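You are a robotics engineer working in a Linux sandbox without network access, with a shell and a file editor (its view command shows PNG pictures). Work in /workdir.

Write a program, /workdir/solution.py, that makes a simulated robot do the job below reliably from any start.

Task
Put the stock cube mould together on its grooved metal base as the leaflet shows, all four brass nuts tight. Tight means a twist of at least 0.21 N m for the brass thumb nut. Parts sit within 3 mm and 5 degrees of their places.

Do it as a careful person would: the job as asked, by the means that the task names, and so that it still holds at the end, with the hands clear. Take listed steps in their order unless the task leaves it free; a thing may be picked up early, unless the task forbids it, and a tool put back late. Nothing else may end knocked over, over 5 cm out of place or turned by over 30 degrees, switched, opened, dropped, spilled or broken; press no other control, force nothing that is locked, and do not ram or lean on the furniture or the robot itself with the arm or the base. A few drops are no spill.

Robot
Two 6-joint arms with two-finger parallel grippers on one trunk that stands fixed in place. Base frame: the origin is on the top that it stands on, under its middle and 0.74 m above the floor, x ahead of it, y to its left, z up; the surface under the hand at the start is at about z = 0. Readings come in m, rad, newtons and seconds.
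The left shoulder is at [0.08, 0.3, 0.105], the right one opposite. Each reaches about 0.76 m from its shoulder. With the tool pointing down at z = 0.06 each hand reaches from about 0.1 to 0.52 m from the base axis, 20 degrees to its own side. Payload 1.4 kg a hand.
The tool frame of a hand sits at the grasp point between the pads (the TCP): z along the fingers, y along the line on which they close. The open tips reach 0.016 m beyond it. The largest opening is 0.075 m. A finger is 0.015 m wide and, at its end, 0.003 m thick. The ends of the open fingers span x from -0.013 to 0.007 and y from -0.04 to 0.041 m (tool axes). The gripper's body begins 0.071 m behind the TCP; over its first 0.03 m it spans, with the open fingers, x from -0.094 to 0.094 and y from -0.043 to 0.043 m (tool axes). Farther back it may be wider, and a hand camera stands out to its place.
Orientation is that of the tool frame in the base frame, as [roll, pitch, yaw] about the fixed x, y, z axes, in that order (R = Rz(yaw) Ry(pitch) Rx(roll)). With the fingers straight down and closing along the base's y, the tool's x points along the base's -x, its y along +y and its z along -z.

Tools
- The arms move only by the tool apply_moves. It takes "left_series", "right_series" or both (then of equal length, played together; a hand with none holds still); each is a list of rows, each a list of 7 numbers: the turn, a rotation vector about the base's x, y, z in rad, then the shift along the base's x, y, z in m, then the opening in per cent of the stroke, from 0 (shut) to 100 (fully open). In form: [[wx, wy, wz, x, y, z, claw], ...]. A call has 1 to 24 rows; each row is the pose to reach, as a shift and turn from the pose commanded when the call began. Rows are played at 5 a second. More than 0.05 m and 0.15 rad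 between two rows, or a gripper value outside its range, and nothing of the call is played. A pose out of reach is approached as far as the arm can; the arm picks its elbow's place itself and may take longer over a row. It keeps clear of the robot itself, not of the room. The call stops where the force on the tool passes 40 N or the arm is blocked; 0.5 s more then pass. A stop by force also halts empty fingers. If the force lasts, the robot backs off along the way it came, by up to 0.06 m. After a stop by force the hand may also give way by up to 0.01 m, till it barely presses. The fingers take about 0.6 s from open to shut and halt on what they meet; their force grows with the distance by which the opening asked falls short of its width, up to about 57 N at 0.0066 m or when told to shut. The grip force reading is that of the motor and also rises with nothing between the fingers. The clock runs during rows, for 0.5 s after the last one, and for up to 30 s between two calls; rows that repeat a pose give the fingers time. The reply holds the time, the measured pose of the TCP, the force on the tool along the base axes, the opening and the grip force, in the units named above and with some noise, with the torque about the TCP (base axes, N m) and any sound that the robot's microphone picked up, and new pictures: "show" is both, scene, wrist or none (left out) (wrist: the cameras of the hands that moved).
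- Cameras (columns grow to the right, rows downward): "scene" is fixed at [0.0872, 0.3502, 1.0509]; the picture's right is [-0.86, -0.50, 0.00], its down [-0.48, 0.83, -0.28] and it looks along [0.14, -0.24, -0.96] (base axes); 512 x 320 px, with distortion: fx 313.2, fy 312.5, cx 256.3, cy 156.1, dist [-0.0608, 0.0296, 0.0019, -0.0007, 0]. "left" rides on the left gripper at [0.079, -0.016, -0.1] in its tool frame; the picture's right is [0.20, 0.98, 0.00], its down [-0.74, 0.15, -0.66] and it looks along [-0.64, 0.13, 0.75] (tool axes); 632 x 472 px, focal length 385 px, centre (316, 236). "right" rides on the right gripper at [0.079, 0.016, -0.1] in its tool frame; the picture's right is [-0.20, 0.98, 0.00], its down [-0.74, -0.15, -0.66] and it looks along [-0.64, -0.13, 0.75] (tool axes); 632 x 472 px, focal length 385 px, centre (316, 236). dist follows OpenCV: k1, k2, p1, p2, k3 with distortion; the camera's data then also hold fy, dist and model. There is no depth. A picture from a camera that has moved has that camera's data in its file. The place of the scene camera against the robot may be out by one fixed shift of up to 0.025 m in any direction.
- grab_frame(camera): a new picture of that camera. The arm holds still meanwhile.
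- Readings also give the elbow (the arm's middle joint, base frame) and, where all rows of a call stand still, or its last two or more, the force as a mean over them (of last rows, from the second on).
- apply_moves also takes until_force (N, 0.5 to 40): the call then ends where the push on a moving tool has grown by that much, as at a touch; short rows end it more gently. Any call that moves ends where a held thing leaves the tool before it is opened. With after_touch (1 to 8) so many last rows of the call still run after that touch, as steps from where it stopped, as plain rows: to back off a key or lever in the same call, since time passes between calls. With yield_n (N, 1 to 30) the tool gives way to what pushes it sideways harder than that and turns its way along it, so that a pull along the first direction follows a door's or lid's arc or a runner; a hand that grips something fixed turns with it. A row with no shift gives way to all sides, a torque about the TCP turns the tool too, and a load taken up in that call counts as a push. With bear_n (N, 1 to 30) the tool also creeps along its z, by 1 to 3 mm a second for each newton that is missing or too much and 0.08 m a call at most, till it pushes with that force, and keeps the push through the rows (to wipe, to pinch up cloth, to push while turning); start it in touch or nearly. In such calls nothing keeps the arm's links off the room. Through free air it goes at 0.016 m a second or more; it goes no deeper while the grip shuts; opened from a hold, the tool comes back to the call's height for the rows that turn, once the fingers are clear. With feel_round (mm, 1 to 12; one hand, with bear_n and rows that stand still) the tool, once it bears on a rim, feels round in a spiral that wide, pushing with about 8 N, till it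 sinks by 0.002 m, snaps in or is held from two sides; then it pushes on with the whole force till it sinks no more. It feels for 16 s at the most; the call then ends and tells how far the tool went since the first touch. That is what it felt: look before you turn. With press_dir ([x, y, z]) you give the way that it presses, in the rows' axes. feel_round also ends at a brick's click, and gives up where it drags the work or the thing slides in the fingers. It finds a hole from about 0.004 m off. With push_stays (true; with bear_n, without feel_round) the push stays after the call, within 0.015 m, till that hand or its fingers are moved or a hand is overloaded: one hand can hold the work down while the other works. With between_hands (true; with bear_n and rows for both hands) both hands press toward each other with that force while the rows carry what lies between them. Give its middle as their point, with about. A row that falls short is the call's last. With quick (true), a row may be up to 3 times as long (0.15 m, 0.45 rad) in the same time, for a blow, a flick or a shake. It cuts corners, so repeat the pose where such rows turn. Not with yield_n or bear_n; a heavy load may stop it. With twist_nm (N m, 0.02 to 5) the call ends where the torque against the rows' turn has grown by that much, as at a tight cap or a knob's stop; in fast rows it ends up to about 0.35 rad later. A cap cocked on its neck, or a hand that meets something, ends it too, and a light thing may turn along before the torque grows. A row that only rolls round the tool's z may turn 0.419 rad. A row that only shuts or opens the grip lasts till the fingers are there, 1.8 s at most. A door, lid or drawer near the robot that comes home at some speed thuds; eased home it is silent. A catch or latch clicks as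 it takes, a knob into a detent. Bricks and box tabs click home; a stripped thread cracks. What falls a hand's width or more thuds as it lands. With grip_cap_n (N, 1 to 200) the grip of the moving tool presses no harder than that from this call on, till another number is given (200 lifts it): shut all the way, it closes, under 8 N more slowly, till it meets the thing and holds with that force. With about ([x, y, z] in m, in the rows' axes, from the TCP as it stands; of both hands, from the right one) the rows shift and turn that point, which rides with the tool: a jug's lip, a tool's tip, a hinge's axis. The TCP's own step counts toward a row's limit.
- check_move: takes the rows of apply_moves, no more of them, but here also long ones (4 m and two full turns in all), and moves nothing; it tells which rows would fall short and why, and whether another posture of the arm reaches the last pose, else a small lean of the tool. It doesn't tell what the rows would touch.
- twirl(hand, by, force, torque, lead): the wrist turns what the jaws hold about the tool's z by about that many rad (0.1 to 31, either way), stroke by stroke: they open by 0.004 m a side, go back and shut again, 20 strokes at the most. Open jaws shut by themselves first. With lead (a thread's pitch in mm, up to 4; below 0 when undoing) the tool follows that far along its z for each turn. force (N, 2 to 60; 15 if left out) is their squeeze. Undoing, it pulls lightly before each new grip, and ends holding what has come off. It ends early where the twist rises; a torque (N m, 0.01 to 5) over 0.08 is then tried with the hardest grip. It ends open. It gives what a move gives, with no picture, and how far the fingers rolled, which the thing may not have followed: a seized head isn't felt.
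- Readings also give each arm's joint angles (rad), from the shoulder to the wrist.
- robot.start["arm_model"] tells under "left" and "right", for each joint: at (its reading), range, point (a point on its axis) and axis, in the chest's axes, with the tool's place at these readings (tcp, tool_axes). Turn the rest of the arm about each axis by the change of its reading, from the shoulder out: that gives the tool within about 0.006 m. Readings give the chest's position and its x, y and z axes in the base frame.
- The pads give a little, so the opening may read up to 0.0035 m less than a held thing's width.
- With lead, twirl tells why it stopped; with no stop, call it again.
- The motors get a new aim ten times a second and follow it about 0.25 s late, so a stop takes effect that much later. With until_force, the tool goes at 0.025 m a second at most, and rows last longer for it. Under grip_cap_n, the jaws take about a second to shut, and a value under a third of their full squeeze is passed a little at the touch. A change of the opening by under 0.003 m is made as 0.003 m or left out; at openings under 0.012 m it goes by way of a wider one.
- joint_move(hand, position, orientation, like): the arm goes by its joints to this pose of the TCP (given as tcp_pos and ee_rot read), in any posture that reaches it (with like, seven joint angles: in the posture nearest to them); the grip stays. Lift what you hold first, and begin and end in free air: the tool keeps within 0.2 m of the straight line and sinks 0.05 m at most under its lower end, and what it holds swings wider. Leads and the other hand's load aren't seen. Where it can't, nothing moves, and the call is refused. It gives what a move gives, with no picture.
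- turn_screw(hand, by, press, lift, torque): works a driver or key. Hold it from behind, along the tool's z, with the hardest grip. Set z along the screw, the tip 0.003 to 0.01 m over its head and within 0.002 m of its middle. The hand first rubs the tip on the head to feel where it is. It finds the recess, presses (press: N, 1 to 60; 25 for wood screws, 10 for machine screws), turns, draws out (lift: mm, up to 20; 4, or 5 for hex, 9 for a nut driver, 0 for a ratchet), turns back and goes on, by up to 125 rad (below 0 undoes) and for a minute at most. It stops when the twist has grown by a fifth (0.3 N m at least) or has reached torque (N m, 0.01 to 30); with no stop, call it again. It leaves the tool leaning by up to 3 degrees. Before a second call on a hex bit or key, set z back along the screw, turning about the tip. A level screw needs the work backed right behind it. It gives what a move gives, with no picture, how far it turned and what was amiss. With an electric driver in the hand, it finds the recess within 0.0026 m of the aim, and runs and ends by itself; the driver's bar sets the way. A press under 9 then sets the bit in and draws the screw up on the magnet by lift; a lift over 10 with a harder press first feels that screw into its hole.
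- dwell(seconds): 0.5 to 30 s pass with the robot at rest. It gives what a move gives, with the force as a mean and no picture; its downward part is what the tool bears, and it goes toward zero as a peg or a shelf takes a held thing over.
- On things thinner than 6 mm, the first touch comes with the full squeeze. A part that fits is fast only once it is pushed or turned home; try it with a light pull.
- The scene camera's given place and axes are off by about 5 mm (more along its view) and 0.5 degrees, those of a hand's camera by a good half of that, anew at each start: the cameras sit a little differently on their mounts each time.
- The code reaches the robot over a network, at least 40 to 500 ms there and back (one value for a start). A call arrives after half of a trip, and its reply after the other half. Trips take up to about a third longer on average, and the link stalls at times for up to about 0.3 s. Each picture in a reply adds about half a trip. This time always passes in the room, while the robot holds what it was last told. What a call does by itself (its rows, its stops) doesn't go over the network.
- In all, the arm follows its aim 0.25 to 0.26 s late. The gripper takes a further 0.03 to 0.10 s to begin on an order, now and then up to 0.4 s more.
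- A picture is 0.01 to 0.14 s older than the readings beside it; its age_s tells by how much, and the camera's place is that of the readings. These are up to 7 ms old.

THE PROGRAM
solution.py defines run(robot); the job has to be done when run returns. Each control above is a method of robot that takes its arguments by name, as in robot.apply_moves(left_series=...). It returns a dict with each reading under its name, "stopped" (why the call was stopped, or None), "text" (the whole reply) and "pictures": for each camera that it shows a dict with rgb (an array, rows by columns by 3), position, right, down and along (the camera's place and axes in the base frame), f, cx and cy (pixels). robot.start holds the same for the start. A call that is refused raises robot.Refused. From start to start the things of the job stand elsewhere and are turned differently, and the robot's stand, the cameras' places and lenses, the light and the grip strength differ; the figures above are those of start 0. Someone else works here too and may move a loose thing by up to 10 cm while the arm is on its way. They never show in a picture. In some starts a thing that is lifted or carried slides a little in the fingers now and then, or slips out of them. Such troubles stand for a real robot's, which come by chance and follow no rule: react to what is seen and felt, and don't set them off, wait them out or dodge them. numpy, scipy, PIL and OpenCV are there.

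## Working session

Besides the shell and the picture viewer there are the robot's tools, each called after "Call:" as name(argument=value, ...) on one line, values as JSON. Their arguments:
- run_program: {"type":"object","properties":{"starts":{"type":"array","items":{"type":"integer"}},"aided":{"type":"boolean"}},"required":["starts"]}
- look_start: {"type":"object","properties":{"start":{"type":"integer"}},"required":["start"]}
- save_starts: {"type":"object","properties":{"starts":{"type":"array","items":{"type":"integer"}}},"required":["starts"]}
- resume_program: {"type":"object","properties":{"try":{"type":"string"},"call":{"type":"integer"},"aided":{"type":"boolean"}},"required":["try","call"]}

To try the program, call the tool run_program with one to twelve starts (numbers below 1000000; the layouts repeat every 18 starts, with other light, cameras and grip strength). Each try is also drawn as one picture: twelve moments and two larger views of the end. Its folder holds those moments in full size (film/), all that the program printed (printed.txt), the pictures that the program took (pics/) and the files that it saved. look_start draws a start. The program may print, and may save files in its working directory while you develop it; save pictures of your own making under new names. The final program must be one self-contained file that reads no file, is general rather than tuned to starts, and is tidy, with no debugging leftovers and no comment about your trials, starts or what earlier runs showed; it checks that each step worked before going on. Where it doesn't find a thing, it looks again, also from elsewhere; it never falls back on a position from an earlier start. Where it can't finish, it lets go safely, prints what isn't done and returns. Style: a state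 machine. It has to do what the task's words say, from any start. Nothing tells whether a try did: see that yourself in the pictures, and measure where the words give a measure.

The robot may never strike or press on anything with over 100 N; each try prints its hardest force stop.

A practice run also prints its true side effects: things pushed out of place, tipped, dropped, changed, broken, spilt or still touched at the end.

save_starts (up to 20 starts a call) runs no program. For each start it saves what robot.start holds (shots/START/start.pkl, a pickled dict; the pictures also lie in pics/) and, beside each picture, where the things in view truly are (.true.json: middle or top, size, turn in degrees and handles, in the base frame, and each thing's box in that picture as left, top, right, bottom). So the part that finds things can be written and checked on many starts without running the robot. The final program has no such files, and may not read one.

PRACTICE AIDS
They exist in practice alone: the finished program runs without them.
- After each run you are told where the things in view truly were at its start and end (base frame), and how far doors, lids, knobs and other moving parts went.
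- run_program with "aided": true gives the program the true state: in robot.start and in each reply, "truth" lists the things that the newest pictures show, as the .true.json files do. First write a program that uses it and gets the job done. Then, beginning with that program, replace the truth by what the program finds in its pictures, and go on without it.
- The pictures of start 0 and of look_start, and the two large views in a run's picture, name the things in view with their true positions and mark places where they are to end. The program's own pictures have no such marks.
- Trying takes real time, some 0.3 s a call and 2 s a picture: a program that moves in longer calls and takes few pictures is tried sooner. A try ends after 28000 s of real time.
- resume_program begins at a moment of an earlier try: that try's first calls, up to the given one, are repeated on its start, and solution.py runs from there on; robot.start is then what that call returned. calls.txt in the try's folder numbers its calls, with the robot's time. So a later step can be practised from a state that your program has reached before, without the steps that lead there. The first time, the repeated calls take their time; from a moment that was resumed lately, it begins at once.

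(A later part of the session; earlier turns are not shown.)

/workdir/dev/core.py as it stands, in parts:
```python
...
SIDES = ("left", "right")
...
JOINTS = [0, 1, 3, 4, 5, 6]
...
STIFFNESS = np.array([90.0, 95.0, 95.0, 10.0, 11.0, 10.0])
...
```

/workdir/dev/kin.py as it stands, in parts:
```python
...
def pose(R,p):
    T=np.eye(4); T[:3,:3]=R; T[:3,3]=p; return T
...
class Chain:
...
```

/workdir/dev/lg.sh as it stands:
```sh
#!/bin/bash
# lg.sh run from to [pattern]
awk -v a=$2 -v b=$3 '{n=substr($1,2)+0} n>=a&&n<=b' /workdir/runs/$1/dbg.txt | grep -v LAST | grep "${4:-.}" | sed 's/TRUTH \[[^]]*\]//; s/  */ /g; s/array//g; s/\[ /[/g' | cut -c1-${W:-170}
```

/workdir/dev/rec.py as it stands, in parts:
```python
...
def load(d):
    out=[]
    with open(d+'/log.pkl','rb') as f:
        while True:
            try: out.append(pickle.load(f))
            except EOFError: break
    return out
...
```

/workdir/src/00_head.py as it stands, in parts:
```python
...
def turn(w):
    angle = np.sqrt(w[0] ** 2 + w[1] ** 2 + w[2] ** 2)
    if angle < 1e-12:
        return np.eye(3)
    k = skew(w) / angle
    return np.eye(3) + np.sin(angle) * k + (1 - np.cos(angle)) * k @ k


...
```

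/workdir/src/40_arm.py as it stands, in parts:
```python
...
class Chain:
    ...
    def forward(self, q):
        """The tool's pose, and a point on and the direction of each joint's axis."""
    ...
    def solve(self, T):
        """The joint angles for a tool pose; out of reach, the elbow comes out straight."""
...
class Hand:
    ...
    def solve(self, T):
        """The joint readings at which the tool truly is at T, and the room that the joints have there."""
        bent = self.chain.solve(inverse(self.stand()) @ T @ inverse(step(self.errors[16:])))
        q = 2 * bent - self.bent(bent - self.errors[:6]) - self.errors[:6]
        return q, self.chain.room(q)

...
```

```bash
cd /workdir && cat dev/rec.py; grep -l "joint 4 at its end" runs/025_start*/dbg.txt; cat > /tmp/a.py <<'E'
import pickle,sys,numpy as np
np.set_printoptions(precision=3,suppress=True,linewidth=200)
f=open(f'/workdir/runs/{sys.argv[1]}/log.pkl','rb'); L=[]
while 1:
    try: L.append(pickle.load(f))
    except EOFError: break
for n in map(int,sys.argv[2:]):
    e=L[n]; print(n,e[0]); 
    for k,v in e[1].items(): print(k,np.array(v))
    print(e[2]['text'])
print(L[0][2]['arm_model']['right']['range'])
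E
python3 /tmp/a.py 025_start115 51 52 | cut -c1-400; grep LAST runs/025_start108/dbg.txt | tail -7 | head -1 | cut -c1-500
```

```text
"""Development wrapper: logs every call and reply to log.pkl (pictures as files)."""
import pickle, time, cv2, os, numpy as np
class Rec:
    def __init__(s,robot):
        s._r=robot; s.Refused=robot.Refused; s.start=robot.start; s._n=0; s._f=open('log.pkl','wb'); os.makedirs('im',exist_ok=True)
        s._log('start',{},robot.start,0)
    def _log(s,name,kw,r,dt):
        r=dict(r); pics={}
        for c,p in (r.get('pictures') or {}).items():
            p=dict(p); f=f'im/{s._n:04d}_{c}.png'; cv2.imwrite(f,p.pop('rgb')[:,:,::-1],[cv2.IMWRITE_PNG_COMPRESSION,1]); p['file']=f; pics[c]=p
        r['pictures']=pics
        pickle.dump((s._n,name,kw,r,dt),s._f); s._f.flush(); s._n+=1
    def note(s,tag,**kw):
        pickle.dump((s._n-1,'note',dict(tag=tag,**kw),{},0),s._f); s._f.flush()
    def __getattr__(s,name):
        def call(**kw):
            t=time.time()
            try: r=getattr(s._r,name)(**kw)
            except s.Refused as e:
                s._log(name,kw,{'refused':str(e)},time.time()-t); raise
            s._log(name,kw,r,time.time()-t); return r
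        return call
def load(d):
    out=[]
    with open(d+'/log.pkl','rb') as f:
        while True:
            try: out.append(pickle.load(f))
            except EOFError: break
    return out
def picture(d,p):
    p=dict(p); p['rgb']=cv2.imread(d+'/'+p['file'])[:,:,::-1].copy(); return p
runs/025_start108/dbg.txt
runs/025_start111/dbg.txt
runs/025_start115/dbg.txt
51 51
[497] LAST ["155\nright_grasp_force: 57.1\nright_joint angles: [0.89, 0.904, 0.0, 0.654, 1.3, 1.388, -0.618]\nright_elbow: [0.2031, -0.123, 0.2678]\nright joints allow a turn about the tool's z of: [2.793, -1.396]\nchest position: [-0.0001, -0.0, 0.1052]\nchest axes: [[1.0, 0.0, 0.0], [0.0, 1.0, 0.0], [0.0, 0.0, 1.0]]"]Traceback (most recent call last):
  File "/tmp/a.py", line 9, in <module>
    for k,v in e[1].items(): print(k,np.array(v))
               ^^^^^^^^^^
AttributeError: 'str' object has no attribute 'items'
```

```bash
cd /workdir && cat > dev/sh.py <<'E'
import pickle,sys,numpy as np
from rec import load
np.set_printoptions(precision=3,suppress=True,linewidth=200)
L=load(f'/workdir/runs/{sys.argv[1]}')
for n in map(int,sys.argv[2:]):
    e=L[n]; print(n,e[1]); 
    for k,v in e[2].items(): print(k,np.array(v))
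    print(e[3]['text'])
print(L[0][3]['arm_model']['right']['range'])
E
python3 dev/sh.py 025_start115 51 52 | cut -c1-600 | grep -v "^left"; grep LAST runs/025_start108/dbg.txt | grep '^\[55[02]'| cut -c1-700;  W=200 dev/lg.sh 025_start108 497 542 | grep -v "cand\|POOR" | head -60
```

```text
51 apply_moves
right_series [[-0.002 -0.     0.103  0.002  0.008 -0.     0.   ]
 [-0.003 -0.     0.205  0.004  0.016 -0.     0.   ]
 [-0.005 -0.001  0.308  0.006  0.024 -0.     0.   ]
 [-0.006 -0.001  0.411  0.008  0.032 -0.     0.   ]
 [-0.008 -0.001  0.513  0.01   0.041 -0.     0.   ]
 [-0.009 -0.001  0.616  0.012  0.051 -0.     0.   ]
 [-0.011 -0.001  0.719  0.013  0.06  -0.     0.   ]
 [-0.013 -0.023  0.719  0.018  0.062 -0.02   0.   ]
 [-0.013 -0.023  0.719  0.018  0.062 -0.039 36.667]
 [-0.013 -0.023  0.719  0.018  0.062 -0.039 36.667]]
clock: 130.7
right_tcp_pos: [0.4297, -0.2685, 0.1421]
right_ee_rot: [3.117, 0.033, -1.992]
right_force: [3.0, 0.3, -1.0]
right_ft_torque: [0.03, -0.01, -0.04]
right_opening: 0.0158
right_grasp_force: 49.9
right_joint angles: [0.166, 0.501, 0.0, 1.122, 1.52, 1.531, -0.984]
right_elbow: [0.2051, -0.276, 0.337]
right hand out of reach, approached as far as the arm can: row 5 (row 5: joint 4 at its end (1 is at the shoulder); short by 0.005 m and 0.052 rad)
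right joints allow a turn about the tool's z of: [0.0, -1.047]
chest position: [-0.0, -0.0001, 0.1049]
chest axes: [[1.0, 0.0, 0.0], [0.0, 1.0, 0.0], [0.0, 0.0, 1.0]]
52 apply_moves
right_series [[0. 0. 0. 0. 0. 0. 0.]
 [0. 0. 0. 0. 0. 0. 0.]
 [0. 0. 0. 0. 0. 0. 0.]]
clock: 132.0
right_tcp_pos: [0.4297, -0.2685, 0.1421]
right_ee_rot: [3.117, 0.033, -1.992]
right_force: [3.5, 0.4, 0.1]
right_mean force: [3.3, 0.16, -0.55]
right_ft_torque: [0.02, -0.01, -0.04]
right_opening: 0.0158
right_grasp_force: 50.1
right_joint angles: [0.166, 0.501, 0.0, 1.122, 1.52, 1.531, -0.984]
right_elbow: [0.2051, -0.276, 0.337]
right joints allow a turn about the tool's z of: [0.0, -1.047]
chest position: [-0.0, -0.0001, 0.1049]
chest axes: [[1.0, 0.0, 0.0], [0.0, 1.0, 0.0], [0.0, 0.0, 1.0]]
[[-2.58309, 3.01942], [-1.53589, 2.05949], [0.0, 0.0], [0.03491, 3.05433], [-1.53589, 1.53589], [0.03491, 3.10669], [-2.05949, 2.05949]]
[550] LAST ["approached as far as the arm can: row 13 (row 13: joint 4 at its end (1 is at the shoulder); short by 0.011 m and 0.017 rad)\nright joints allow a turn about the tool's z of: [0.175, -1.571]\nchest position: [-0.0001, -0.0, 0.1052]\nchest axes: [[1.0, 0.0, 0.0001], [0.0, 1.0, 0.0], [-0.0001, 0.0, 1.0]]"]
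[552] LAST ["f reach, approached as far as the arm can: row 1 (row 1: joint 4 at its end (1 is at the shoulder); short by 0.005 m and 0.017 rad)\nright joints allow a turn about the tool's z of: [0.175, -1.571]\nchest position: [-0.0001, -0.0, 0.1052]\nchest axes: [[1.0, 0.0, 0.0], [0.0, 1.0, 0.0], [0.0, 0.0, 1.0]]"]
[497] obs r OK b104:0.86 l97:0.84 0.1s F [2.4 1.4 2.1] op 15.5
[497] rel [1.6 -1.1 9.4 -53.5 -81.4 3.3] inbase [1. 0.1 68. ] yaw -95.0 tilt 6 [0.039, 0.096]
[497] SETBACK the lid doesn't go home
[497] STATE recover 1949s
[498] open 0 -> 0.0155 57.3 F [1.6 2.1 1.5] T [70. 0. 40.]
[499] go [4.9 5.8 16.3 -20.4 3.4 -4.6] F [5.4 7.7 -0.4]
[499] STATE choose 1954s
[499] STATE consider 1954s
[499] PLAN (1.68, 'right', 'lid#1', 'tilt', 0.5, ([0., 0., 16.]), 'seat', '', '', ([0., 0., 41.])) 0.1s
[499] STATE carry 1954s
[500] go [1.1 -1. -7.2 -61.8 44.6 -0.5] F [6.8 6.4 1.8]
[501] obs r OK l97:0.78 | l96:0.89 0.7s F [3.1 2.8 -1.1] op 15.5
[501] rel [-1.9 1.3 77.5 -94.4 -159.4 3.4] inbase [8.4 -4.3 135. ] yaw -95.0 tilt 11 [0.097, 0.174]
[502] travel right [2. -0.5 -0.1 -128.4 121.8 -5. ]
[503] obs r OK b120:0.73 l96:0.86 | b120:0.78 l97:0.87 0.6s F [1.1 1.4 -0.9] op 15.5
[503] rel [-37.8 -59.5 48.7 -114.5 -132.9 7. ] inbase [46.2 57.2 108. ] yaw -95.0 tilt 10 [0.071, 0.145]
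[504] travel right [3.9 -2.7 -0.2 -10.9 -2. -11.2]
[505] obs r OK b119:0.65 l96:0.81 | b120:0.72 l96:0.84 0.7s F [4.9 5.1 1.7] op 15.5
[505] rel [-42.9 60.9 48.7 -3.4 -3.5 -0.1] inbase [45.7 -63.3 109. ] yaw -95.0 tilt 1 [0.09, 0.127]
[506] travel right [-4.4 5. -0.4 -118. 104.4 1.2]
[507] obs r OK b57:0.80 l96:0.84 0.2s F [-2.6 -2.9 -3.1] op 15.5
[507] rel [-0.4 -8.3 41.8 -96.5 -125.1 -0.7] inbase [6.5 6.6 101. ] yaw -95.0 tilt 9 [0.065, 0.137]
[507] STATE fit 1972s
[508] go [-0.2 1.7 -3.7 -76.9 63.4 4. ] F [-4.8 -6.4 -1.7]
[509] obs r OK b99:0.68 l96:0.73 | b108:0.82 l97:0.85 0.6s F [-2.1 -3.6 0.2] op 15.5
[509] rel [-1.9 -4.9 15.8 -61.1 -70.6 -17.3] inbase [4.7 3.4 74. ] yaw -96.0 tilt 5 [0.046, 0.102]
[512] settle 3 [-0.1 -0.9 -2.4 -79.2 61.5 -5.3]
[513] obs r OK b94:0.74 l97:0.56 | b101:0.86 l97:0.78 0.8s F [2.8 2.5 5.1] op 15.5
[513] rel [1.6 -3.1 14.7 -57.6 -63.5 -5.6] inbase [0.8 2.1 73. ] yaw -95.0 tilt 5 [0.046, 0.1]
[514] go [-1.9 0. -3.9 -72.4 51.6 1.5] F [-2.5 -4.1 1.3]
[516] settle 2 [-1.6 -1.1 0.2 -75.4 50.3 -3.3]
[517] step [0.9 -7.6 5. -70. 51.6 -2.5] F [-4.2 -3.1 1.9] T [-10. -20. 60.] inbase [-5.2 1.6 72. ] yaw -95.0 tilt 3 [0.047, 0.096] 
[518] obs r OK b85:0.75 l97:0.53 | b87:0.84 l99:0.82 0.7s F [-1.9 -3.5 2.2] op 15.5
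[518] rel [7.7 -3.2 13.2 -48.7 -45.8 -9.8] inbase [-5.2 1.6 72. ] yaw -95.0 tilt 3 [0.047, 0.096]
[519] trace [2.1 -11.3 6.9 -56.2 39.3 -13.3] F [0.3 -0.7 1.7] T [-400. -70. 20.] inbase [-8.9 -1.8 68. ] yaw -94.0 tilt 3 [0.045, 0.091] 
[520] step [1.4 -10.8 4.8 -62.8 44.7 -18. ] F [-1.2 -0.3 3.7] T [-400. -50. 0.] inbase [-8.8 -2.8 68. ] yaw -94.0 tilt 3 [0.044, 0.092] 
[521] obs r OK b81:0.83 l99:0.46 | b83:0.86 l100:0.71 1.4s F [0.5 0.9 3.8] op 15.5
[521] rel [12. 1.6 10. -47.1 -19.9 9.8] inbase [-8.8 -2.8 68. ] yaw -94.0 tilt 3 [0.044, 0.092]
[522] trace [3.8 -17.9 1.8 -35. 9.5 -26.5] F [-3.6 -4.1 1.6] T [150. -370. -40.] inbase [-12. -0. 66.] yaw -93.0 tilt 1 [0.046, 0.086] 
[523] step [0.7 -16.2 -0.3 -41.5 13.7 -22.3] F [2.3 2. 4.2] T [120. -260. 10.] inbase [-12. -0. 66.] yaw -93.0 tilt 1 [0.046, 0.085] 
[524] obs r OK b82:0.82 l100:0.37 | b85:0.89 l103:0.80 0.8s F [1.1 2.1 2.5] op 15.5
[524] rel [16.1 -0.5 6.7 -16.5 23.4 24.7] inbase [-12. -0. 66.] yaw -93.0 tilt 1 [0.046, 0.085]
[525] trace [1.8 -17. 4. -34.9 22.8 -31. ] F [1.2 1.5 5.3] T [-450. -110. 40.] inbase [-11.5 -6. 64. ] yaw -94.0 tilt 2 [0.043, 0.084] 
[526] step [0.7 -16.3 0.3 -39.4 24.9 -26.3] F [-0.9 1.1 3.9] T [-460. -60. 90.] inbase [-11.5 -6. 64. ] yaw -94.0 tilt 2 [0.043, 0.085] 
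[527] obs r OK b82:0.37 l103:0.44 | b81:0.89 l105:0.83 2.1s F [1. 1.8 3.7] op 15.5
[527] rel [16.3 5.1 5.7 -34.3 23.2 14.3] inbase [-11.5 -6. 64. ] yaw -94.0 tilt 2 [0.043, 0.085]
[528] obs r OK b81:0.88 l105:0.86 0.1s F [1.6 2. 3.5] op 15.5
[528] rel [16. 5.1 5.6 -34.3 23.2 14.7] inbase [-11.5 -6. 64. ] yaw -94.0 tilt 2 [0.043, 0.085]
[529] go [1.8 -16.2 5.7 -26.5 8.9 -24. ] F [2.8 4.4 5.2]
[530] obs r OK b58:0.66 l105:0.54 | b54:0.79 l104:0.83 0.8s F [2.9 4.6 5.1] op 15.5
[530] rel [16. 3.7 6.6 -15.4 6.6 24.2] inbase [-10.7 -3.9 65. ] yaw -94.0 tilt 1 [0.046, 0.084]
[533] settle 3 [-1.5 -9.8 2.2 -34.2 1.3 -22.3]
[534] obs r OK b46:0.36 l103:0.83 | b46:0.77 l103:0.86 0.7s F [2.6 9.7 0.1] op 15.5
[534] rel [13.6 2.6 11.5 -2.3 -43.1 19.8] inbase [-7.8 -2.7 70. ] yaw -94.0 tilt 3 [0.048, 0.092]
[537] settle 3 [-1.1 -9.6 -0. -34.5 1. -9.3]
[538] obs r OK b44:0.45 l103:0.88 | b44:0.81 l103:0.87 0.7s F [1.3 11.6 -1.2] op 15.5
[538] rel [12.3 2.8 14.3 1. -46.4 5.4] inbase [-7.8 -2.7 73. ] yaw -94.0 tilt 3 [0.05, 0.095]
[541] settle 3 [-3.5 -4.1 -3.3 -23. 19.9 -3. ]
[542] go [-4.3 -2.6 -5.7 -15.4 20.9 0.2] F [2.6 15.1 7.8]
```

```bash
cd /workdir && W=190 dev/lg.sh 025_start108 0 497 'PLAN\|SETBACK\|ABANDON\|INJECT\|HUNT' | tail -22; W=190 dev/lg.sh 025_start108 415 470 | grep -v POOR | head -70
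```

```text
[242] SETBACK a held thing left the tool
[253] HUNT cross slat#13 [477.7 239.2] 35s ('mid [454.5 281.6 6.7] x [97.6 21. -6.5] z [21. -97.8 0. ]', None, False, ' inbase [-172.5 67.2 6. ] yaw 12.0 tilt 90 [0.0, 0.013]')
[253] PLAN (1.11, 'left', 'cross slat#17', 'tilt', 0.0, ([-32., 0., 19.]), 'seat', '', '', ([-45., 0., 20.])) 0.7s
[266] INJECT cross slat#17 swing 8
[267] SETBACK a held thing left the tool
[282] HUNT cross slat#17 [420.7 165.2] 28s ('mid [486.2 200.5 19. ] x [-75.4 60.9 24.5] z [-59. -79.2 15.6]', None, False, ' inbase [-94.6 106.2 19. ] yaw -39.0 tilt 81 [0.0, 0.038]')
[282] PLAN (1.51, 'left', 'cross slat#16', 'tilt', 0.5, ([-2., 0., 19.]), 'seat', '', '', ([-45., 0., 20.])) 0.8s
[293] INJECT cross slat#16 swing 9
[294] SETBACK a held thing left the tool
[297] PLAN (2.02, 'left', 'cross slat#15', 'tilt', 0.0, ([-32., 0., 19.]), 'seat', '', '', ([-45., 0., 20.])) 1.5s
[309] INJECT cross slat#15 swing 9
[310] SETBACK a held thing left the tool
[313] PLAN (2.43, 'left', 'cross slat#14', 'tilt', 0.6, ([-2., 0., 19.]), 'seat', '', '', ([-45., 0., 20.])) 0.9s
[324] INJECT cross slat#14 swing 12
[325] SETBACK a held thing left the tool
[329] PLAN (7.6, 'left', 'cross slat#13', 'tilt', 0.3, ([-52., 2., 14.]), 'seat', 'SIDE', '', ([-45., 0., 20.])) 12.2s
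[350] SETBACK the fingers didn't close on the cross slat as they should
[351] PLAN (8.27, 'left', 'cross slat#13', 'tilt', 0.1, ([-52., 2., 14.]), 'seat', 'SIDE', '', ([-45., 0., 20.])) 6.2s
[371] SETBACK the fingers didn't close on the cross slat as they should
[371] ABANDON
[372] PLAN (0.67, 'right', 'lid#1', 'tilt', 0.5, ([0., 0., 16.]), 'seat', '', '', ([0., 0., 41.])) 0.4s
[497] SETBACK the lid doesn't go home
[415] trace [3.8 2.2 5.5 -63.7 39.9 9.6] F [-1.3 -2.5 0.5] T [380. -270. 60.] inbase [3.2 -1.7 68. ] yaw -96.0 tilt 5 [0.04, 0.096] 
[416] step [4.4 1.9 3.9 -48.7 39.6 7.6] F [-2.4 -4. 2.6] T [490. -300. -30.] inbase [3.1 -0.7 68. ] yaw -96.0 tilt 5 [0.041, 0.096] 
[417] step [3.8 1.2 2.9 -52.6 40.9 6.5] F [-2.5 -2.7 2.7] T [480. -310. -10.] inbase [3. 0.3 68. ] yaw -96.0 tilt 5 [0.041, 0.096] 
[418] obs r OK b96:0.32 l95:0.57 | b106:0.85 l97:0.83 2.1s F [-1.8 -1.9 3.4] op 15.5
[418] rel [-0.9 -1.3 10.2 -43.7 -77.7 -19.9] inbase [3. 0.3 68. ] yaw -96.0 tilt 5 [0.041, 0.096]
[419] trace [3.9 5.3 7.5 -69.5 57.3 11.4] F [-4.5 -6.3 -2.1] T [290. -240. 0.] inbase [5.3 -3.5 68. ] yaw -96.0 tilt 6 [0.039, 0.096] 
[420] step [4.9 1.8 3.7 -58.5 54.4 4.1] F [0.4 -0.9 4.1] T [480. -360. -60.] inbase [3.2 -1.7 69. ] yaw -96.0 tilt 5 [0.041, 0.096] 
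[421] obs r OK b104:0.40 l96:0.74 | b111:0.86 l96:0.82 1.0s F [-1.9 -2.3 4. ] op 15.5
[421] rel [-1.2 0.3 10.8 -55.9 -65.3 -14.7] inbase [3.2 -1.7 69. ] yaw -96.0 tilt 5 [0.041, 0.096]
[422] trace [4.1 2.6 7.2 -71.6 62.6 19.5] F [4.8 3.8 5.4] T [310. -280. -80.] inbase [3.3 -3.7 68. ] yaw -96.0 tilt 6 [0.039, 0.096] 
[423] step [4.3 5. 7.2 -71.7 63.4 16.1] F [5.6 5. 5.9] T [-60. 40. -10.] inbase [6.4 -4.5 67. ] yaw -96.0 tilt 6 [0.039, 0.096] 
[424] obs r OK b114:0.69 l96:0.81 | b122:0.86 l96:0.82 0.7s F [2.9 3.3 5.3] op 15.5
[424] rel [-3.9 2.9 9.4 -66.6 -76.7 -25.6] inbase [6.4 -4.5 67. ] yaw -96.0 tilt 6 [0.039, 0.096]
[425] obs r OK b122:0.86 l97:0.82 0.1s F [4.4 2.4 6.9] op 15.5
[425] rel [-3.8 2.9 9.4 -66.2 -76.2 -24.5] inbase [6.4 -4.5 67. ] yaw -96.0 tilt 6 [0.039, 0.096]
[426] go [4.4 3.1 2.5 -69.7 66.9 23.4] F [0.6 1.7 6.4]
[427] obs r OK b113:0.83 l97:0.82 0.1s F [-0.2 -0.8 6.3] op 15.5
[427] rel [-1.3 0.2 9.4 -61.3 -74.3 -24.8] inbase [4.2 -1.6 68. ] yaw -96.0 tilt 5 [0.039, 0.096]
[430] settle 3 [2.3 -0.4 2.1 -83.4 48.3 -4.4]
[431] obs r OK b97:0.72 l97:0.84 | b103:0.85 l98:0.86 2.0s F [-3.4 -3.4 2. ] op 15.5
[431] rel [1.7 -1.3 9.7 -45.6 -83.7 -4.1] inbase [1. 0.1 68. ] yaw -95.0 tilt 5 [0.039, 0.096]
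[433] settle 2 [0.8 0.1 2.2 -81.4 51.2 -0. ]
[434] obs r OK b101:0.73 l98:0.85 | b102:0.85 l99:0.85 1.7s F [-2.8 -3.6 1.8] op 15.5
[434] rel [1.9 -1.4 9.6 -45.3 -84. -5.1] inbase [1. 0.1 68. ] yaw -95.0 tilt 5 [0.039, 0.096]
[437] settle 3 [1.2 -0.6 1.7 -80.9 51.3 -6.7]
[438] go [1.3 0.1 -1. -77.7 53.4 -5.4] F [3.6 2.5 7.8]
[440] settle 2 [1.3 0.3 0.6 -78.1 56.6 -6.2]
[441] step [0.9 -1.5 4.4 -68.7 57.2 -1.6] F [-4. -4. 1.7] T [390. -230. 20.] inbase [-0.2 2. 68. ] yaw -95.0 tilt 5 [0.041, 0.096] 
[442] obs r OK b94:0.75 l99:0.82 | b101:0.85 l98:0.83 0.8s F [-4.2 -3.5 2.5] op 15.5
[442] rel [2.6 -3.3 10.3 -56. -71.2 -7.4] inbase [-0.2 2. 68. ] yaw -95.0 tilt 5 [0.041, 0.096]
[443] trace [1.7 2.3 8.5 -73.9 65. 4. ] F [-4.6 -6.3 -2.2] T [150. -70. -10.] inbase [4.2 -1.6 68. ] yaw -95.0 tilt 6 [0.039, 0.096] 
[444] step [0.3 0.2 6.2 -71.3 63.6 2.4] F [-2.2 -0.8 3.4] T [360. -220. 20.] inbase [1.9 1.2 68. ] yaw -95.0 tilt 5 [0.04, 0.096] 
[445] obs r OK b101:0.71 l98:0.81 | b101:0.74 l98:0.83 1.0s F [-1.4 -1. 2.3] op 15.5
[445] rel [2.6 -2.4 8.6 -63.6 -75.6 -12.1] inbase [1.9 1.2 68. ] yaw -95.0 tilt 5 [0.04, 0.096]
[446] trace [3.2 2.3 8. -74.4 65.3 3.1] F [-4.3 -5.5 -1.8] T [130. -100. 10.] inbase [6.2 -1.5 68. ] yaw -95.0 tilt 6 [0.039, 0.096] 
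[447] step [1.1 -0.3 6. -74.1 63.1 1.1] F [-3.3 -3.1 1.4] T [350. -220. -30.] inbase [2.9 1.3 68. ] yaw -95.0 tilt 5 [0.039, 0.096] 
[448] obs r OK b100:0.69 l98:0.82 | b108:0.86 l97:0.83 0.7s F [-3.3 -3.8 0.8] op 15.5
[448] rel [0.1 -2.5 9.7 -61.8 -77.7 -7.5] inbase [2.9 1.3 68. ] yaw -95.0 tilt 5 [0.039, 0.096]
[449] trace [2.3 2.5 8. -75.8 62.9 7.5] F [-3.1 -3.4 -0.9] T [160. -70. 10.] inbase [3.2 -1.7 68. ] yaw -95.0 tilt 5 [0.039, 0.096] 
[450] step [2.2 3.2 7.7 -79.1 61.1 5.2] F [1.7 1.5 5.4] T [-200. 190. -10.] inbase [4.2 -2.6 67. ] yaw -95.0 tilt 6 [0.039, 0.096] 
[451] obs r OK b109:0.79 l97:0.80 | b110:0.85 l97:0.81 0.8s F [1.6 1.8 5.5] op 15.5
[451] rel [-1.2 1. 9.5 -58.8 -84.3 -11.2] inbase [4.2 -2.6 67. ] yaw -95.0 tilt 6 [0.039, 0.096]
[452] obs r OK b111:0.85 l97:0.81 0.1s F [2. 1.8 4.4] op 15.5
[452] rel [-1.1 1. 9.4 -57.8 -84.1 -10.2] inbase [4.2 -2.6 67. ] yaw -95.0 tilt 6 [0.039, 0.096]
[453] go [2.7 2. 3. -79.9 60.6 7.3] F [-4.5 -4.7 2.9]
[454] obs r OK b104:0.69 l97:0.83 | b108:0.84 l96:0.84 1.4s F [-3.4 -2.2 3.6] op 15.5
[454] rel [0.1 -0.3 9.9 -54.3 -82.7 -10.6] inbase [3.1 -0.7 67. ] yaw -95.0 tilt 6 [0.039, 0.096]
[455] settle 1 [0.4 -0.1 1.9 -77.6 57.7 7.3]
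[456] obs r OK b101:0.88 l97:0.85 0.2s F [-2.9 -2.7 3.2] op 15.5
[456] rel [3.2 -2.5 10.1 -52.9 -80.6 -7.9] inbase [-0.1 1. 68. ] yaw -95.0 tilt 5 [0.039, 0.096]
[457] go [0.8 1.8 -0.4 -79.7 56.6 -1.4] F [-1.5 0. 4.8]
[458] settle 1 [0.5 1. -0.1 -83. 58. -4.1]
[459] step [-0.6 1.4 7.1 -74.9 67.8 -2.5] F [-1.5 -1.6 2.3] T [130. 0. -20.] inbase [3.9 1.3 68. ] yaw -95.0 tilt 6 [0.039, 0.096] 
[460] obs r OK b104:0.69 l97:0.80 | b111:0.87 l97:0.81 0.8s F [1.7 1.1 3.4] op 15.5
[460] rel [-0.9 -3. 9.3 -65.4 -77.1 -8.4] inbase [3.9 1.3 68. ] yaw -95.0 tilt 6 [0.039, 0.096]
[461] trace [1.1 -1.1 7.4 -79.5 60.8 0.2] F [-2. -3.4 -0.8] T [20. 50. -30.] inbase [-0.1 1. 68. ] yaw -95.0 tilt 6 [0.039, 0.096] 
[462] step [0.9 -1.2 7.1 -79.3 59.2 -4.3] F [0.9 1.5 2.8] T [30. 40. -80.] inbase [-0.1 1. 68. ] yaw -95.0 tilt 5 [0.039, 0.096] 
[463] obs r OK b96:0.75 l97:0.83 | b101:0.83 l97:0.84 0.7s F [0.6 0.7 2.3] op 15.5
[463] rel [2.5 -2.3 9.6 -53.7 -83. -3.5] inbase [-0.1 1. 68. ] yaw -95.0 tilt 5 [0.039, 0.096]
[464] trace [1.6 -0.2 7.4 -79.7 58.9 -2.6] F [-3.4 -4.1 -2.4] T [20. 0. -10.] inbase [1. 0.1 68. ] yaw -95.0 tilt 6 [0.039, 0.096] 
[465] step [1.1 0.1 7.5 -78.8 56.7 -4.2] F [3. 3.6 3.7] T [-60. 80. -30.] inbase [0.9 1.1 68. ] yaw -95.0 tilt 6 [0.039, 0.096] 
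[466] obs r OK b99:0.73 l97:0.83 | b106:0.86 l97:0.84 0.6s F [2.9 2.2 4.6] op 15.5
[466] rel [1.7 -2. 9.4 -57.7 -80.2 -2.8] inbase [0.9 1.1 68. ] yaw -95.0 tilt 5 [0.039, 0.096]
[467] trace [0.4 -1. 6.9 -82.4 61.7 -4.3] F [4. 5.1 6.2] T [-200. 160. -80.] inbase [-0.1 1. 68. ] yaw -95.0 tilt 6 [0.039, 0.096] 
[468] step [1. 0.6 8.3 -81.9 58.4 -5.2] F [-0.2 -0.5 3.8] T [-120. 210. 50.] inbase [2.1 -0.8 67. ] yaw -95.0 tilt 6 [0.039, 0.096] 
[469] obs r OK b105:0.85 l97:0.82 0.1s F [2.9 2.7 3.9] op 15.5
[469] rel [1.4 -1.1 9.4 -53.3 -84.9 2.4] inbase [2.1 -0.8 67. ] yaw -95.0 tilt 6 [0.039, 0.096]
[470] obs r OK b104:0.84 l97:0.82 0.1s F [2.3 2.4 3.5] op 15.5
[470] rel [1.4 -1.1 9.4 -53.5 -84.7 1.7] inbase [2.1 -0.8 67. ] yaw -95.0 tilt 6 [0.039, 0.096]
```

```bash
cd /workdir && W=190 dev/lg.sh 025_start108 372 412 | grep -v "POOR\|STATE" | grep -v " obs " | head -60;  grep -l "the lid doesn't go home" runs/025_*/dbg.txt; for r in runs/025_*; do echo $r $(head -1 $r/printed.txt) $(grep -c "lid doesn't go home" $r/printed.txt); done
```

```text
[372] go [-2.5 0.8 32.8 0. 4.6 1.6] F [-6.5 -1.9 18.4]
[372] PLAN (0.67, 'right', 'lid#1', 'tilt', 0.5, ([0., 0., 16.]), 'seat', '', '', ([0., 0., 41.])) 0.4s
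[373] travel left [-11.4 1.1 56.2 -150.5 37.2 -2.5]
[375] travel right [2.2 0.5 -3.3 -2.4 -6.8 -15.2]
[377] go [-5. 3.6 1.3 -6.9 -13.3 -3.3] F [0.3 0.2 0.6]
[379] settle 1 [-1.2 -1.4 2.1 -3.3 -4.7 -12.9]
[381] go [-0.3 -0.9 -0.4 -4.5 -6.6 -2.3] F [0.1 -0.9 2.6]
[383] open 0 -> 0.0155 57.0 F [-0.1 -0.3 1.8] T [-10. 110. -30.]
[384] go [0.4 -0.7 6.4 -2.4 -27. -10.7] F [-0.5 0.6 -3. ]
[385] rel [-265.4 -58.3 -8.8 26.9 6.2 109.6] inbase [271.1 56.8 52. ] yaw -89.0 tilt 1 [0.032, 0.071]
[386] travel right [-0.2 0.3 1. 2.6 1.3 -5.5]
[387] rel [-42. -61.1 43.4 -11.9 13.6 7. ] inbase [49.8 61.6 104. ] yaw -95.0 tilt 1 [0.085, 0.123]
[388] travel right [6.4 3.4 -2.9 -11.4 -13. -10.2]
[389] rel [-47.8 59. 47. -0.5 6.2 4.6] inbase [51.7 -62.7 106. ] yaw -95.0 tilt 0 [0.088, 0.125]
[390] travel right [-2.1 2.2 6.5 8.9 -19.2 10.1]
[391] rel [-2.6 -3.1 32.8 15.9 17.9 -9.6] inbase [9.8 2.9 93. ] yaw -96.0 tilt 1 [0.073, 0.112]
[392] go [3.3 -2.2 -7.9 -13.7 6.4 -9.1] F [2.7 2.5 -1.2]
[393] rel [1.7 2.3 19.5 -18.7 -11.1 4.3] inbase [3.4 -4.7 79. ] yaw -95.0 tilt 1 [0.059, 0.099]
[396] settle 3 [-1.4 -0.5 -4.1 -6.1 8.4 -2.7]
[397] rel [0.3 -0.6 15.1 -19.8 -9.4 -9.2] inbase [5. 0.4 76. ] yaw -96.0 tilt 1 [0.056, 0.095]
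[400] settle 3 [-2.8 -1.5 -3.2 -7.7 -2.8 -8.6]
[401] rel [2.8 -2.7 15.1 -0.4 -8.6 7.5] inbase [2.8 2.3 76. ] yaw -95.0 tilt 1 [0.056, 0.095]
[404] settle 3 [-1.8 -1.8 -2.7 -12.6 -0.2 -3.9]
[405] go [-2. -1.8 -6. -11.4 11.4 -2.5] F [4.2 4.4 5.9]
[407] settle 2 [0.9 -0.3 1. -1.4 4.5 -5.4]
[408] step [-0.8 -0.8 -1.5 -3.4 5.4 -4. ] F [-0.3 -0.1 5.8] T [510. -360. 10.] inbase [3. 0.3 71. ] yaw -96.0 tilt 4 [0.046, 0.095] 
[409] step [-1.1 0.1 -0. 1.6 -0.2 -1.9] F [-0.9 -0.1 8. ] T [260. -140. 70.] inbase [3. 0.3 67. ] yaw -96.0 tilt 6 [0.039, 0.096] 
[410] rel [1.3 -2.5 7.2 -11.9 -90.9 -1.7] inbase [3. 0.3 67. ] yaw -96.0 tilt 6 [0.039, 0.096]
[411] step [1.1 -0.5 -0.3 -10.1 -2.1 8.4] F [-1. -3.2 2.4] T [590. -370. 30.] inbase [2. 0.2 70. ] yaw -96.0 tilt 4 [0.045, 0.095] 
[412] step [0.7 -0.6 -1.1 -5.1 3.5 7.3] F [3.1 1.2 6.2] T [540. -260. 50.] inbase [2. 0.2 68. ] yaw -96.0 tilt 6 [0.04, 0.095] 
runs/025_start108/dbg.txt
runs/025_start110/dbg.txt
runs/025_start112/dbg.txt
runs/025_start114/dbg.txt
runs/025_start122/dbg.txt
runs/025_start108 0 slats 1
runs/025_start109 1 slats 0
runs/025_start110 2 cross 3
runs/025_start111 3 rest 0
runs/025_start112 4 cross 1
runs/025_start113 5 slats 0
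runs/025_start114 6 slats 2
runs/025_start115 7 rest 0
runs/025_start119 11 rest 0
runs/025_start121 13 nuts 0
runs/025_start122 14 cross 3
runs/025_start123 15 nuts 0
```

```bash
cd /workdir && ls -la runs/*/log.pkl | awk '{print $5,$9}' | tail -30; cat > dev/sl.py <<'E'
import sys
from dv import *
from rec import load
np.set_printoptions(precision=1,suppress=True,linewidth=200)
for run in sys.argv[1:]:
  L=load('/workdir/runs/'+run); st=L[0][3]
  for side in SIDES:
    ch=Chain(st,side); rd=lambda r:pose(Rotation.from_euler('xyz',r[side+'_ee_rot']).as_matrix(),r[side+'_tcp_pos'])
    C=rd(st); X=[]
    for n,name,kw,r,dt in L[1:]:
        if name!='apply_moves' or side+'_series' not in kw or 'refused' in r: continue
        row=kw[side+'_series'][-1]; C=pose(turn(np.array(row[:3]))@C[:3,:3],C[:3,3]+row[3:6])
        if r['stopped'] or any('out of reach' in k for k in r): break
        q=np.array(r[side+'_joint angles'])[JOINTS]; T,p,a=ch.forward(q)
        tau=np.cross(a,T[:3,3]-p)@r[side+'_force']+a@r[side+'_ft_torque']
        w=(p[4]+T[:3,3])/2; lev=np.cross(w-p,a)[:,2]
        X.append((ch.solve(C)-q,tau,lev))
    if len(X)<60: continue
    d,tau,lev=map(np.array,zip(*X)); out=[]
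    for j in range(6):
        A=np.c_[tau[:,j],lev[:,j],np.ones(len(d))]; c=np.linalg.lstsq(A,d[:,j],rcond=None)[0]
        out.append((1/c[0],1000*c[1],1000*c[2],1000*np.std(d[:,j]-A@c),1000*np.std(d[:,j]),*(1000*np.percentile(tau[:,j]/STIFFNESS[j],[1,10,50,90,99]))))
    print(run,side,len(d)); print(np.array(out))
E
cd dev; OMP_NUM_THREADS=1 python3 sl.py 025_start109 025_start121 025_start123
```

```text
141246 runs/020_start10/log.pkl
1027307 runs/020_start8/log.pkl
1310818 runs/025_start109/log.pkl
1051813 runs/025_start115/log.pkl
981349 runs/025_start121/log.pkl
862762 runs/025_start123/log.pkl
025_start109 left 216
[[  -52.6     0.      0.2     6.      6.6    -3.5    -2.2     0.2     2.      3.4]
 [  -73.2    58.1   -15.2     8.3     9.2    -4.8    -3.2    -1.2     3.2     6.1]
 [  -87.8     4.7     3.      6.8     8.9    -9.7    -7.4    -2.8     7.     11.2]
 [ -342.8   -94.5    -3.9     8.3     8.5   -62.5   -38.8    -7.9    35.7    60.2]
 [ -484.5   -73.      0.8     7.9     8.    -22.7   -13.8    -1.5    13.6    25.1]
 [  -28.5 -2369.3    -0.8     6.8     7.1   -10.5    -6.4    -0.1     6.1    10.8]]
025_start109 right 64
[[ -124.1     0.     -0.5     5.2     5.5    -4.6    -1.8     0.6     3.6     7. ]
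 [  490.3    10.     -5.9    12.8    12.8    -8.3    -3.9    -0.3     4.7     9.9]
 [ -732.5  -233.     58.8     9.4    10.5   -16.9   -10.6    -1.4     9.     14. ]
 [ -798.1  -173.6     4.      7.8     8.4  -130.7   -80.8    -8.8    69.     89.6]
 [  214.3  -157.9     1.1     8.      8.    -24.8   -15.6    -2.7     8.2    15.2]
 [  -22.3 -2127.3     1.      5.4     6.4   -16.9    -9.      1.5     9.6    14.7]]
025_start121 left 95
[[  -76.      0.      0.3     5.2     5.9    -5.1    -2.8     0.3     3.3     4.7]
 [  231.5     6.4    -4.     13.4    13.5    -9.3    -4.5    -0.8     4.8    13.1]
 [  -95.7    13.3    -5.1     7.6    10.5   -15.     -9.9    -3.2     9.3    13.7]
 [-1455.3  -246.4     4.      9.7    11.6  -126.4   -68.1   -17.8    60.1    88.5]
 [ -185.   -143.8     0.8     4.9     5.1   -25.8   -15.7    -0.7    11.9    20.3]
 [  104.6   445.6    -0.1     5.5     5.6   -12.7    -5.2     1.      9.8    18.3]]
025_start121 right 113
[[ -94.4    0.     0.8    5.5    6.    -4.6   -2.     0.1    2.9   11.7]
 [-103.1   52.6  -13.1   11.7   15.4  -33.    -6.2   -1.2    4.     8.6]
 [ -90.1  -41.7   10.     8.3   10.7  -13.9   -9.9   -2.1    5.8   13.8]
 [-104.7 -133.1   -4.8   13.1   15.  -100.3  -48.8   -2.    43.3  113.1]
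 [ -75.5  -63.1    0.2    7.9    8.1  -25.6  -13.6   -1.1   11.2   20.3]
 [ -80.6   67.1    1.2    6.7    6.7  -10.8   -6.5    1.4    7.    10.1]]
025_start123 left 127
[[-100.2    0.    -0.5    4.4    4.7   -4.4   -2.5   -0.     2.7    5.6]
 [-476.7   28.6   -7.8   12.1   12.4   -9.1   -4.2   -0.6    5.     8.7]
 [ -82.8  -25.2    4.8    5.8    9.9  -11.9   -8.9   -2.7    9.4   14.2]
 [ 269.2  -92.3    1.6    7.9    8.7  -94.3  -58.7  -10.4   58.6   96.8]
 [-101.4   23.3   -2.4    7.6    7.7  -29.3  -12.7    1.3   12.8   18.8]
 [ -24.6  -77.5    0.3    4.5    5.   -12.4   -6.8    0.3    7.1   14.9]]
```

```bash
cd /workdir && cat dev/drops.py | head -30; grep -H "the held thing left the tool" runs/*/dbg.txt | grep SETBACK | cut -c1-140; for r in runs/0{19,20,22,25}_*; do python3 - $r <<'E'
import re,sys,numpy as np,os
f=sys.argv[1]+'/dbg.txt'
if os.path.exists(f):
    st='';prev='';out={}
    for l in open(f):
        m=re.match(r'\[(\d+)\] STATE (\w+)',l)
        if m: st=m[2]
        m=re.match(r'\[(\d+)\]\s+obs.* F \[([^\]]*)\]',l)
        if m and prev in('go','settle','travel'):
            F=np.linalg.norm(np.array(m[2].split(),float))
            if F>10: out.setdefault(st,[]).append((int(m[1]),round(F)))
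        m=re.match(r'\[(\d+)\]\s+(go|settle|travel|trace|step|open)',l)
        if m: prev=m[2]
    print(sys.argv[1],{k:(len(v),v[:4]) for k,v in out.items()})
E
done
```

```text
import sys; sys.path.insert(0,'/workdir/dev')
import rec,glob,numpy as np
for d in sorted(glob.glob('/workdir/runs/'+sys.argv[1])):
    try: L=rec.load(d)
    except FileNotFoundError: continue
    for n,name,kw,r,dt in L:
        if 'left the tool' in str(r.get('stopped')):
            s='left' if 'left_series' in kw else 'right'; p=np.array(r[s+'_tcp_pos'])
            print(d[-11:],n,r['clock'],r['stopped'][:20],len(kw[s+'_series']),p,r[s+'_opening'],[k for k in r if k not in L[0][3]])
            for m in range(n,min(n+12,len(L))):
                t=[t for t in L[m][3].get('truth',[]) if L[m][3].get('pictures') and np.linalg.norm(t['centre'][:2]-p[:2])<.03]
                if t: print('   ',m,[(u['name'],u['centre'],u['tilt']) for u in t]); break
runs/020_start11/dbg.txt:[405] SETBACK the left arm was stopped: stopped in row 6 (left hand): the held thing left the tool; the commanded p
runs/022_start22/dbg.txt:[479] SETBACK right arm: stopped in row 4 (right hand): the held thing left the tool; the commanded pose is now the
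runs/025_start111/dbg.txt:[230] SETBACK right arm: stopped in row 4 (right hand): the held thing left the tool; the commanded pose is now th
runs/025_start119/dbg.txt:[602] SETBACK left arm: stopped in row 4 (left hand): the held thing left the tool; the commanded pose is now the 
runs/025_start119/dbg.txt:[640] SETBACK right arm: stopped in row 3 (right hand): the held thing left the tool; the commanded pose is now th
runs/020_start10 {}
runs/020_start11 {}
runs/020_start12 {}
runs/020_start2 {}
runs/020_start4 {'place': (2, [(197, 10), (205, 13)])}
runs/020_start5 {}
runs/020_start6 {}
runs/020_start7 {'place': (1, [(210, 12)])}
runs/020_start8 {}
runs/020_start9 {}
runs/022_start13 {}
runs/022_start16 {'pick': (1, [(228, 12)])}
runs/022_start22 {}
runs/022_start26 {}
runs/025_start108 {'pick': (4, [(341, 12), (345, 24), (362, 11), (366, 19)]), 'fit': (2, [(534, 10), (538, 12)])}
runs/025_start109 {}
runs/025_start110 {}
runs/025_start111 {'pick': (2, [(389, 11), (393, 14)])}
runs/025_start112 {'fit': (10, [(414, 15), (418, 20), (466, 11), (470, 11)])}
runs/025_start113 {'pick': (6, [(185, 14), (204, 11), (206, 20), (217, 12)])}
runs/025_start114 {'pick': (6, [(234, 20), (239, 35), (250, 20), (357, 14)])}
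runs/025_start115 {}
runs/025_start119 {'pick': (14, [(302, 14), (306, 32), (326, 20), (337, 12)])}
runs/025_start121 {}
runs/025_start122 {}
runs/025_start123 {}
```

```bash
cd /workdir && cat dev/hs.py; python3 dev/hs.py '025_*' | cut -c1-200
```

```text
import re,glob,sys
for d in sorted(glob.glob('/workdir/runs/'+sys.argv[1])):
    c=[]
    for l in open(d+'/dbg.txt'):
        if ' cand ' in l:
            w=l.split(); ms=[x.split(':') for x in w[5:w.index('mid')]]; ev=sum(int(a)*(float(b)-.45) for a,b in ms); c.append((float(w[2]),round(ev),w[4],' '.join(w[5:w.index('mid')])))
        elif ' HUNT ' in l:
            b=max(c); m=re.search(r'mid \[([^]]*)\] x \[([^]]*)\] z \[([^]]*)\]',l); t=re.search(r'TRUTH \[([^]]*)\].*tilt (\d+)',l)
            print(d[-3:],l.split()[0],re.search(r'HUNT (\w\w)',l)[1],'%.0f'%b[0],*b[1:],'|',m and 'z%s zz%s'%(m[1].split()[2],m[3].split()[2]),t and 'T%s/%s'%(t[1].split()[2],t[2])); c=[]
108 [61] lo 212 211 0.61 157:0.87 224:0.82 156:0.85 | z30. zz100. T0.03/0
108 [88] lo 329 328 0.71 229:0.89 238:0.92 251:0.91 | z18. zz100. T0.018/0
108 [145] lo 106 106 0.58 57:0.51 140:0.91 148:0.71 | z8.8 zz-47.3 None
108 [168] lo 323 324 0.66 285:0.90 243:0.80 222:0.95 | z22.4 zz-5.3 T0.022/93
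108 [193] cr 167 168 0.46 178:0.79 181:0.79 143:0.77 | z41.8 zz99.1 T0.042/8
108 [253] cr 283 283 0.71 211:0.90 198:0.94 202:0.90 | z6.7 zz0. T0.006/90
108 [282] cr 193 192 0.56 174:0.88 109:0.95 150:0.87 | z19. zz15.6 T0.019/81
109 [59] lo 225 226 0.53 218:0.82 207:0.83 152:0.89 | z30. zz100. T0.03/7
109 [89] lo 214 213 0.43 211:0.84 216:0.85 176:0.70 | z36.6 zz100. T0.038/0
109 [139] lo 253 253 0.53 192:0.84 191:0.88 228:0.87 | z25.1 zz100. T0.025/8
109 [161] lo 332 330 0.65 226:0.88 287:0.90 248:0.87 | z18. zz100. T0.018/0
109 [205] lo 237 237 0.50 191:0.85 181:0.88 193:0.88 | z25.3 zz100. T0.025/10
109 [220] lo 241 240 0.52 165:0.88 231:0.88 156:0.90 | z25.3 zz100. T0.025/10
109 [234] lo 223 224 0.52 153:0.86 229:0.88 156:0.85 | z25.4 zz100. T0.025/10
109 [250] lo 231 232 0.52 179:0.84 166:0.87 215:0.88 | z25.4 zz100. T0.025/9
109 [266] lo 256 258 0.54 216:0.90 179:0.87 208:0.86 | z25.4 zz100. T0.025/9
109 [281] lo 232 232 0.48 153:0.83 169:0.89 226:0.89 | z25.5 zz100. T0.025/9
110 [156] cr 274 274 0.64 186:0.92 188:0.95 192:0.93 | z30.2 zz100. T0.03/0
110 [182] cr 240 239 0.61 186:0.96 190:0.82 151:0.94 | z11.5 zz0.5 T0.012/90
110 [325] cr 121 121 0.31 141:0.57 127:0.88 120:0.86 | z34. zz100. T0.034/0
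110 [352] li 234 233 0.68 186:0.88 178:0.87 186:0.87 | z6.5 zz100. T0.018/0
110 [375] li 253 254 0.67 195:0.88 188:0.89 209:0.87 | z6.5 zz100. T0.018/0
111 [56] li 199 197 0.61 195:0.87 181:0.82 180:0.72 | z19.2 zz99.4 T0.03/6
111 [131] ba 245 244 0.70 194:0.94 174:0.91 173:0.85 | z6. zz100. T0.006/0
111 [159] ba 227 227 0.65 165:0.89 183:0.85 181:0.90 | z39. zz100. T0.039/0
111 [222] nu 93 93 0.60 84:0.86 85:0.74 86:0.84 | z8.6 zz-100. T0.008/180
111 [246] nu 103 103 0.74 85:0.79 84:0.89 84:0.89 | z8. zz100. T0.008/0
111 [300] nu 102 102 0.70 85:0.83 84:0.87 83:0.87 | z8. zz100. T0.008/0
111 [361] nu 0 45 0.06 67:0.94 18:0.97 6:0.98 | None None
111 [375] nu 0 16 0.19 60:0.47 46:0.55 62:0.61 | None None
111 [383] nu 109 110 0.70 85:0.89 85:0.85 85:0.90 | z9. zz-99.9 T0.008/180
112 [164] cr 182 182 0.47 133:0.88 133:0.94 133:0.90 | z21. zz100. T0.021/0
112 [189] cr 47 47 0.61 99:0.60 14:0.64 128:0.68 | z40.7 zz-38.9 T0.021/0
112 [363] cr 94 95 0.43 99:0.56 106:0.75 133:0.84 | z34.1 zz100. T0.037/3
112 [391] li 213 212 0.60 175:0.84 178:0.82 190:0.86 | z6.5 zz100. T0.018/0
113 [56] lo 207 208 0.46 147:0.85 199:0.88 164:0.84 | z25.1 zz100. T0.025/0
113 [79] lo 305 306 0.58 235:0.86 234:0.88 253:0.88 | z35. zz98.2 T0.034/11
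113 [126] lo 333 332 0.67 262:0.87 293:0.90 244:0.82 | z20.4 zz-5.2 T0.02/92
113 [177] lo 42 43 0.43 32:0.67 49:0.56 126:0.69 | z32. zz23. None
113 [244] lo 195 198 0.49 261:0.80 199:0.82 272:0.57 | z3.7 zz0.1 T0.003/90
113 [250] lo 142 141 0.64 229:0.65 169:0.82 118:0.73 | z-2.7 zz-61.6 None
113 [289] cr 42 42 0.41 120:0.80 0:0.00 0:0.00 | z33. zz35.7 T0.021/0
113 [318] cr 17 18 0.43 93:0.64 0:0.00 0:0.00 | z41.2 zz-37.9 T0.021/0
113 [407] cr 194 195 0.47 187:0.86 167:0.71 187:0.85 | z26. zz10. T0.026/83
114 [59] lo 204 205 0.59 248:0.81 100:0.84 166:0.91 | z-0.3 zz-45.6 None
114 [84] lo 293 293 0.53 211:0.91 228:0.94 192:0.89 | z23.3 zz1.3 T0.023/90
114 [141] lo 233 234 0.37 221:0.88 183:0.91 141:0.84 | z25.2 zz100. T0.025/0
114 [166] lo 277 277 0.49 207:0.90 218:0.90 219:0.84 | z25.2 zz100. T0.025/0
114 [223] lo 330 331 0.61 224:0.93 231:0.85 274:0.93 | z22.5 zz0.9 T0.023/90
114 [304] cr 27 28 0.30 0:0.00 124:0.71 34:0.32 | z28.1 zz99.2 None
114 [337] cr 201 200 0.64 179:0.82 195:0.80 168:0.84 | z2.3 zz0.2 T0.003/90
114 [438] cr 220 219 0.67 184:0.93 132:0.87 154:0.94 | z8. zz0. T0.008/90
114 [516] cr 173 174 0.53 175:0.79 143:0.89 139:0.82 | z47.8 zz100. T0.048/0
114 [524] cr 235 235 0.60 190:0.84 186:0.87 197:0.87 | z7.3 zz1.4 T0.008/90
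115 [104] ba 255 254 0.76 161:0.92 186:0.94 178:0.94 | z11.9 zz3. T0.012/90
115 [135] ba 230 228 0.71 194:0.86 184:0.89 158:0.88 | z18.1 zz95.9 T0.018/165
119 [64] li 254 253 0.66 200:0.87 214:0.85 204:0.86 | z6.5 zz100. T0.018/0
119 [142] ba 243 243 0.78 188:0.92 194:0.89 145:0.93 | z6. zz100. T0.006/0
119 [167] ba 249 248 0.78 174:0.88 182:0.93 179:0.93 | z6. zz100. T0.006/180
119 [296] nu 74 73 0.56 20:0.88 66:0.93 84:0.84 | z30.5 zz91.4 T0.031/24
119 [409] nu 107 106 0.58 71:0.90 85:0.88 82:0.91 | z30.5 zz89.9 T0.031/24
119 [526] nu 106 106 0.71 84:0.88 85:0.89 84:0.84 | z8. zz100. T0.008/0
119 [586] nu 114 114 0.68 84:0.86 84:0.94 83:0.91 | z8. zz100. None
119 [619] nu 99 100 0.61 86:0.80 83:0.89 85:0.84 | z8.8 zz-100. None
119 [657] nu 94 94 0.72 85:0.79 85:0.84 85:0.82 | z8. zz100. None
121 [54] nu 91 91 0.65 65:0.90 56:0.88 84:0.90 | z8. zz100. None
121 [85] nu 104 103 0.48 86:0.82 86:0.86 84:0.88 | z8.2 zz-100. T0.008/180
121 [157] nu 108 108 0.67 85:0.89 85:0.89 85:0.84 | z12.6 zz53.4 T0.013/56
121 [167] nu 0 17 0.10 76:0.67 0:0.00 0:0.00 | None None
121 [176] nu 118 117 0.66 85:0.90 85:0.92 85:0.91 | z8. zz100. T0.008/0
121 [186] nu 105 105 0.54 85:0.88 86:0.82 85:0.88 | z8.8 zz-99.7 None
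121 [199] nu 45 45 0.47 0:0.00 16:0.99 84:0.88 | z8. zz100. T0.013/56
122 [147] cr 180 181 0.44 132:0.93 131:0.89 131:0.91 | z20.8 zz100. T0.021/0
122 [175] cr 199 201 0.61 166:0.84 152:0.87 176:0.86 | z14. zz100. T0.014/0
122 [256] cr 233 233 0.58 163:0.90 194:0.86 186:0.88 | z30.4 zz100. T0.03/0
122 [281] cr 106 106 0.60 189:0.72 133:0.85 5:0.74 | z66.7 zz8.2 None
122 [400] li 0 58 0.46 206:0.47 175:0.70 198:0.50 | None None
122 [406] li 212 211 0.61 177:0.86 194:0.87 157:0.81 | z43.7 zz91.5 T0.054/24
123 [62] nu 105 106 0.47 85:0.86 85:0.87 84:0.87 | z8. zz100. None
123 [90] nu 37 37 0.38 85:0.62 0:0.00 85:0.71 | z8. zz100. None
123 [152] nu 106 106 0.74 83:0.89 85:0.84 85:0.88 | z9.1 zz-100. T0.008/180
123 [158] nu 64 64 0.63 84:0.82 85:0.82 3:0.97 | z8. zz100. None
123 [165] nu 106 106 0.48 84:0.88 85:0.89 84:0.84 | z8.7 zz-100. None
123 [171] nu 70 70 0.53 81:0.71 85:0.74 85:0.74 | z16.1 zz-78.8 T0.014/90
```

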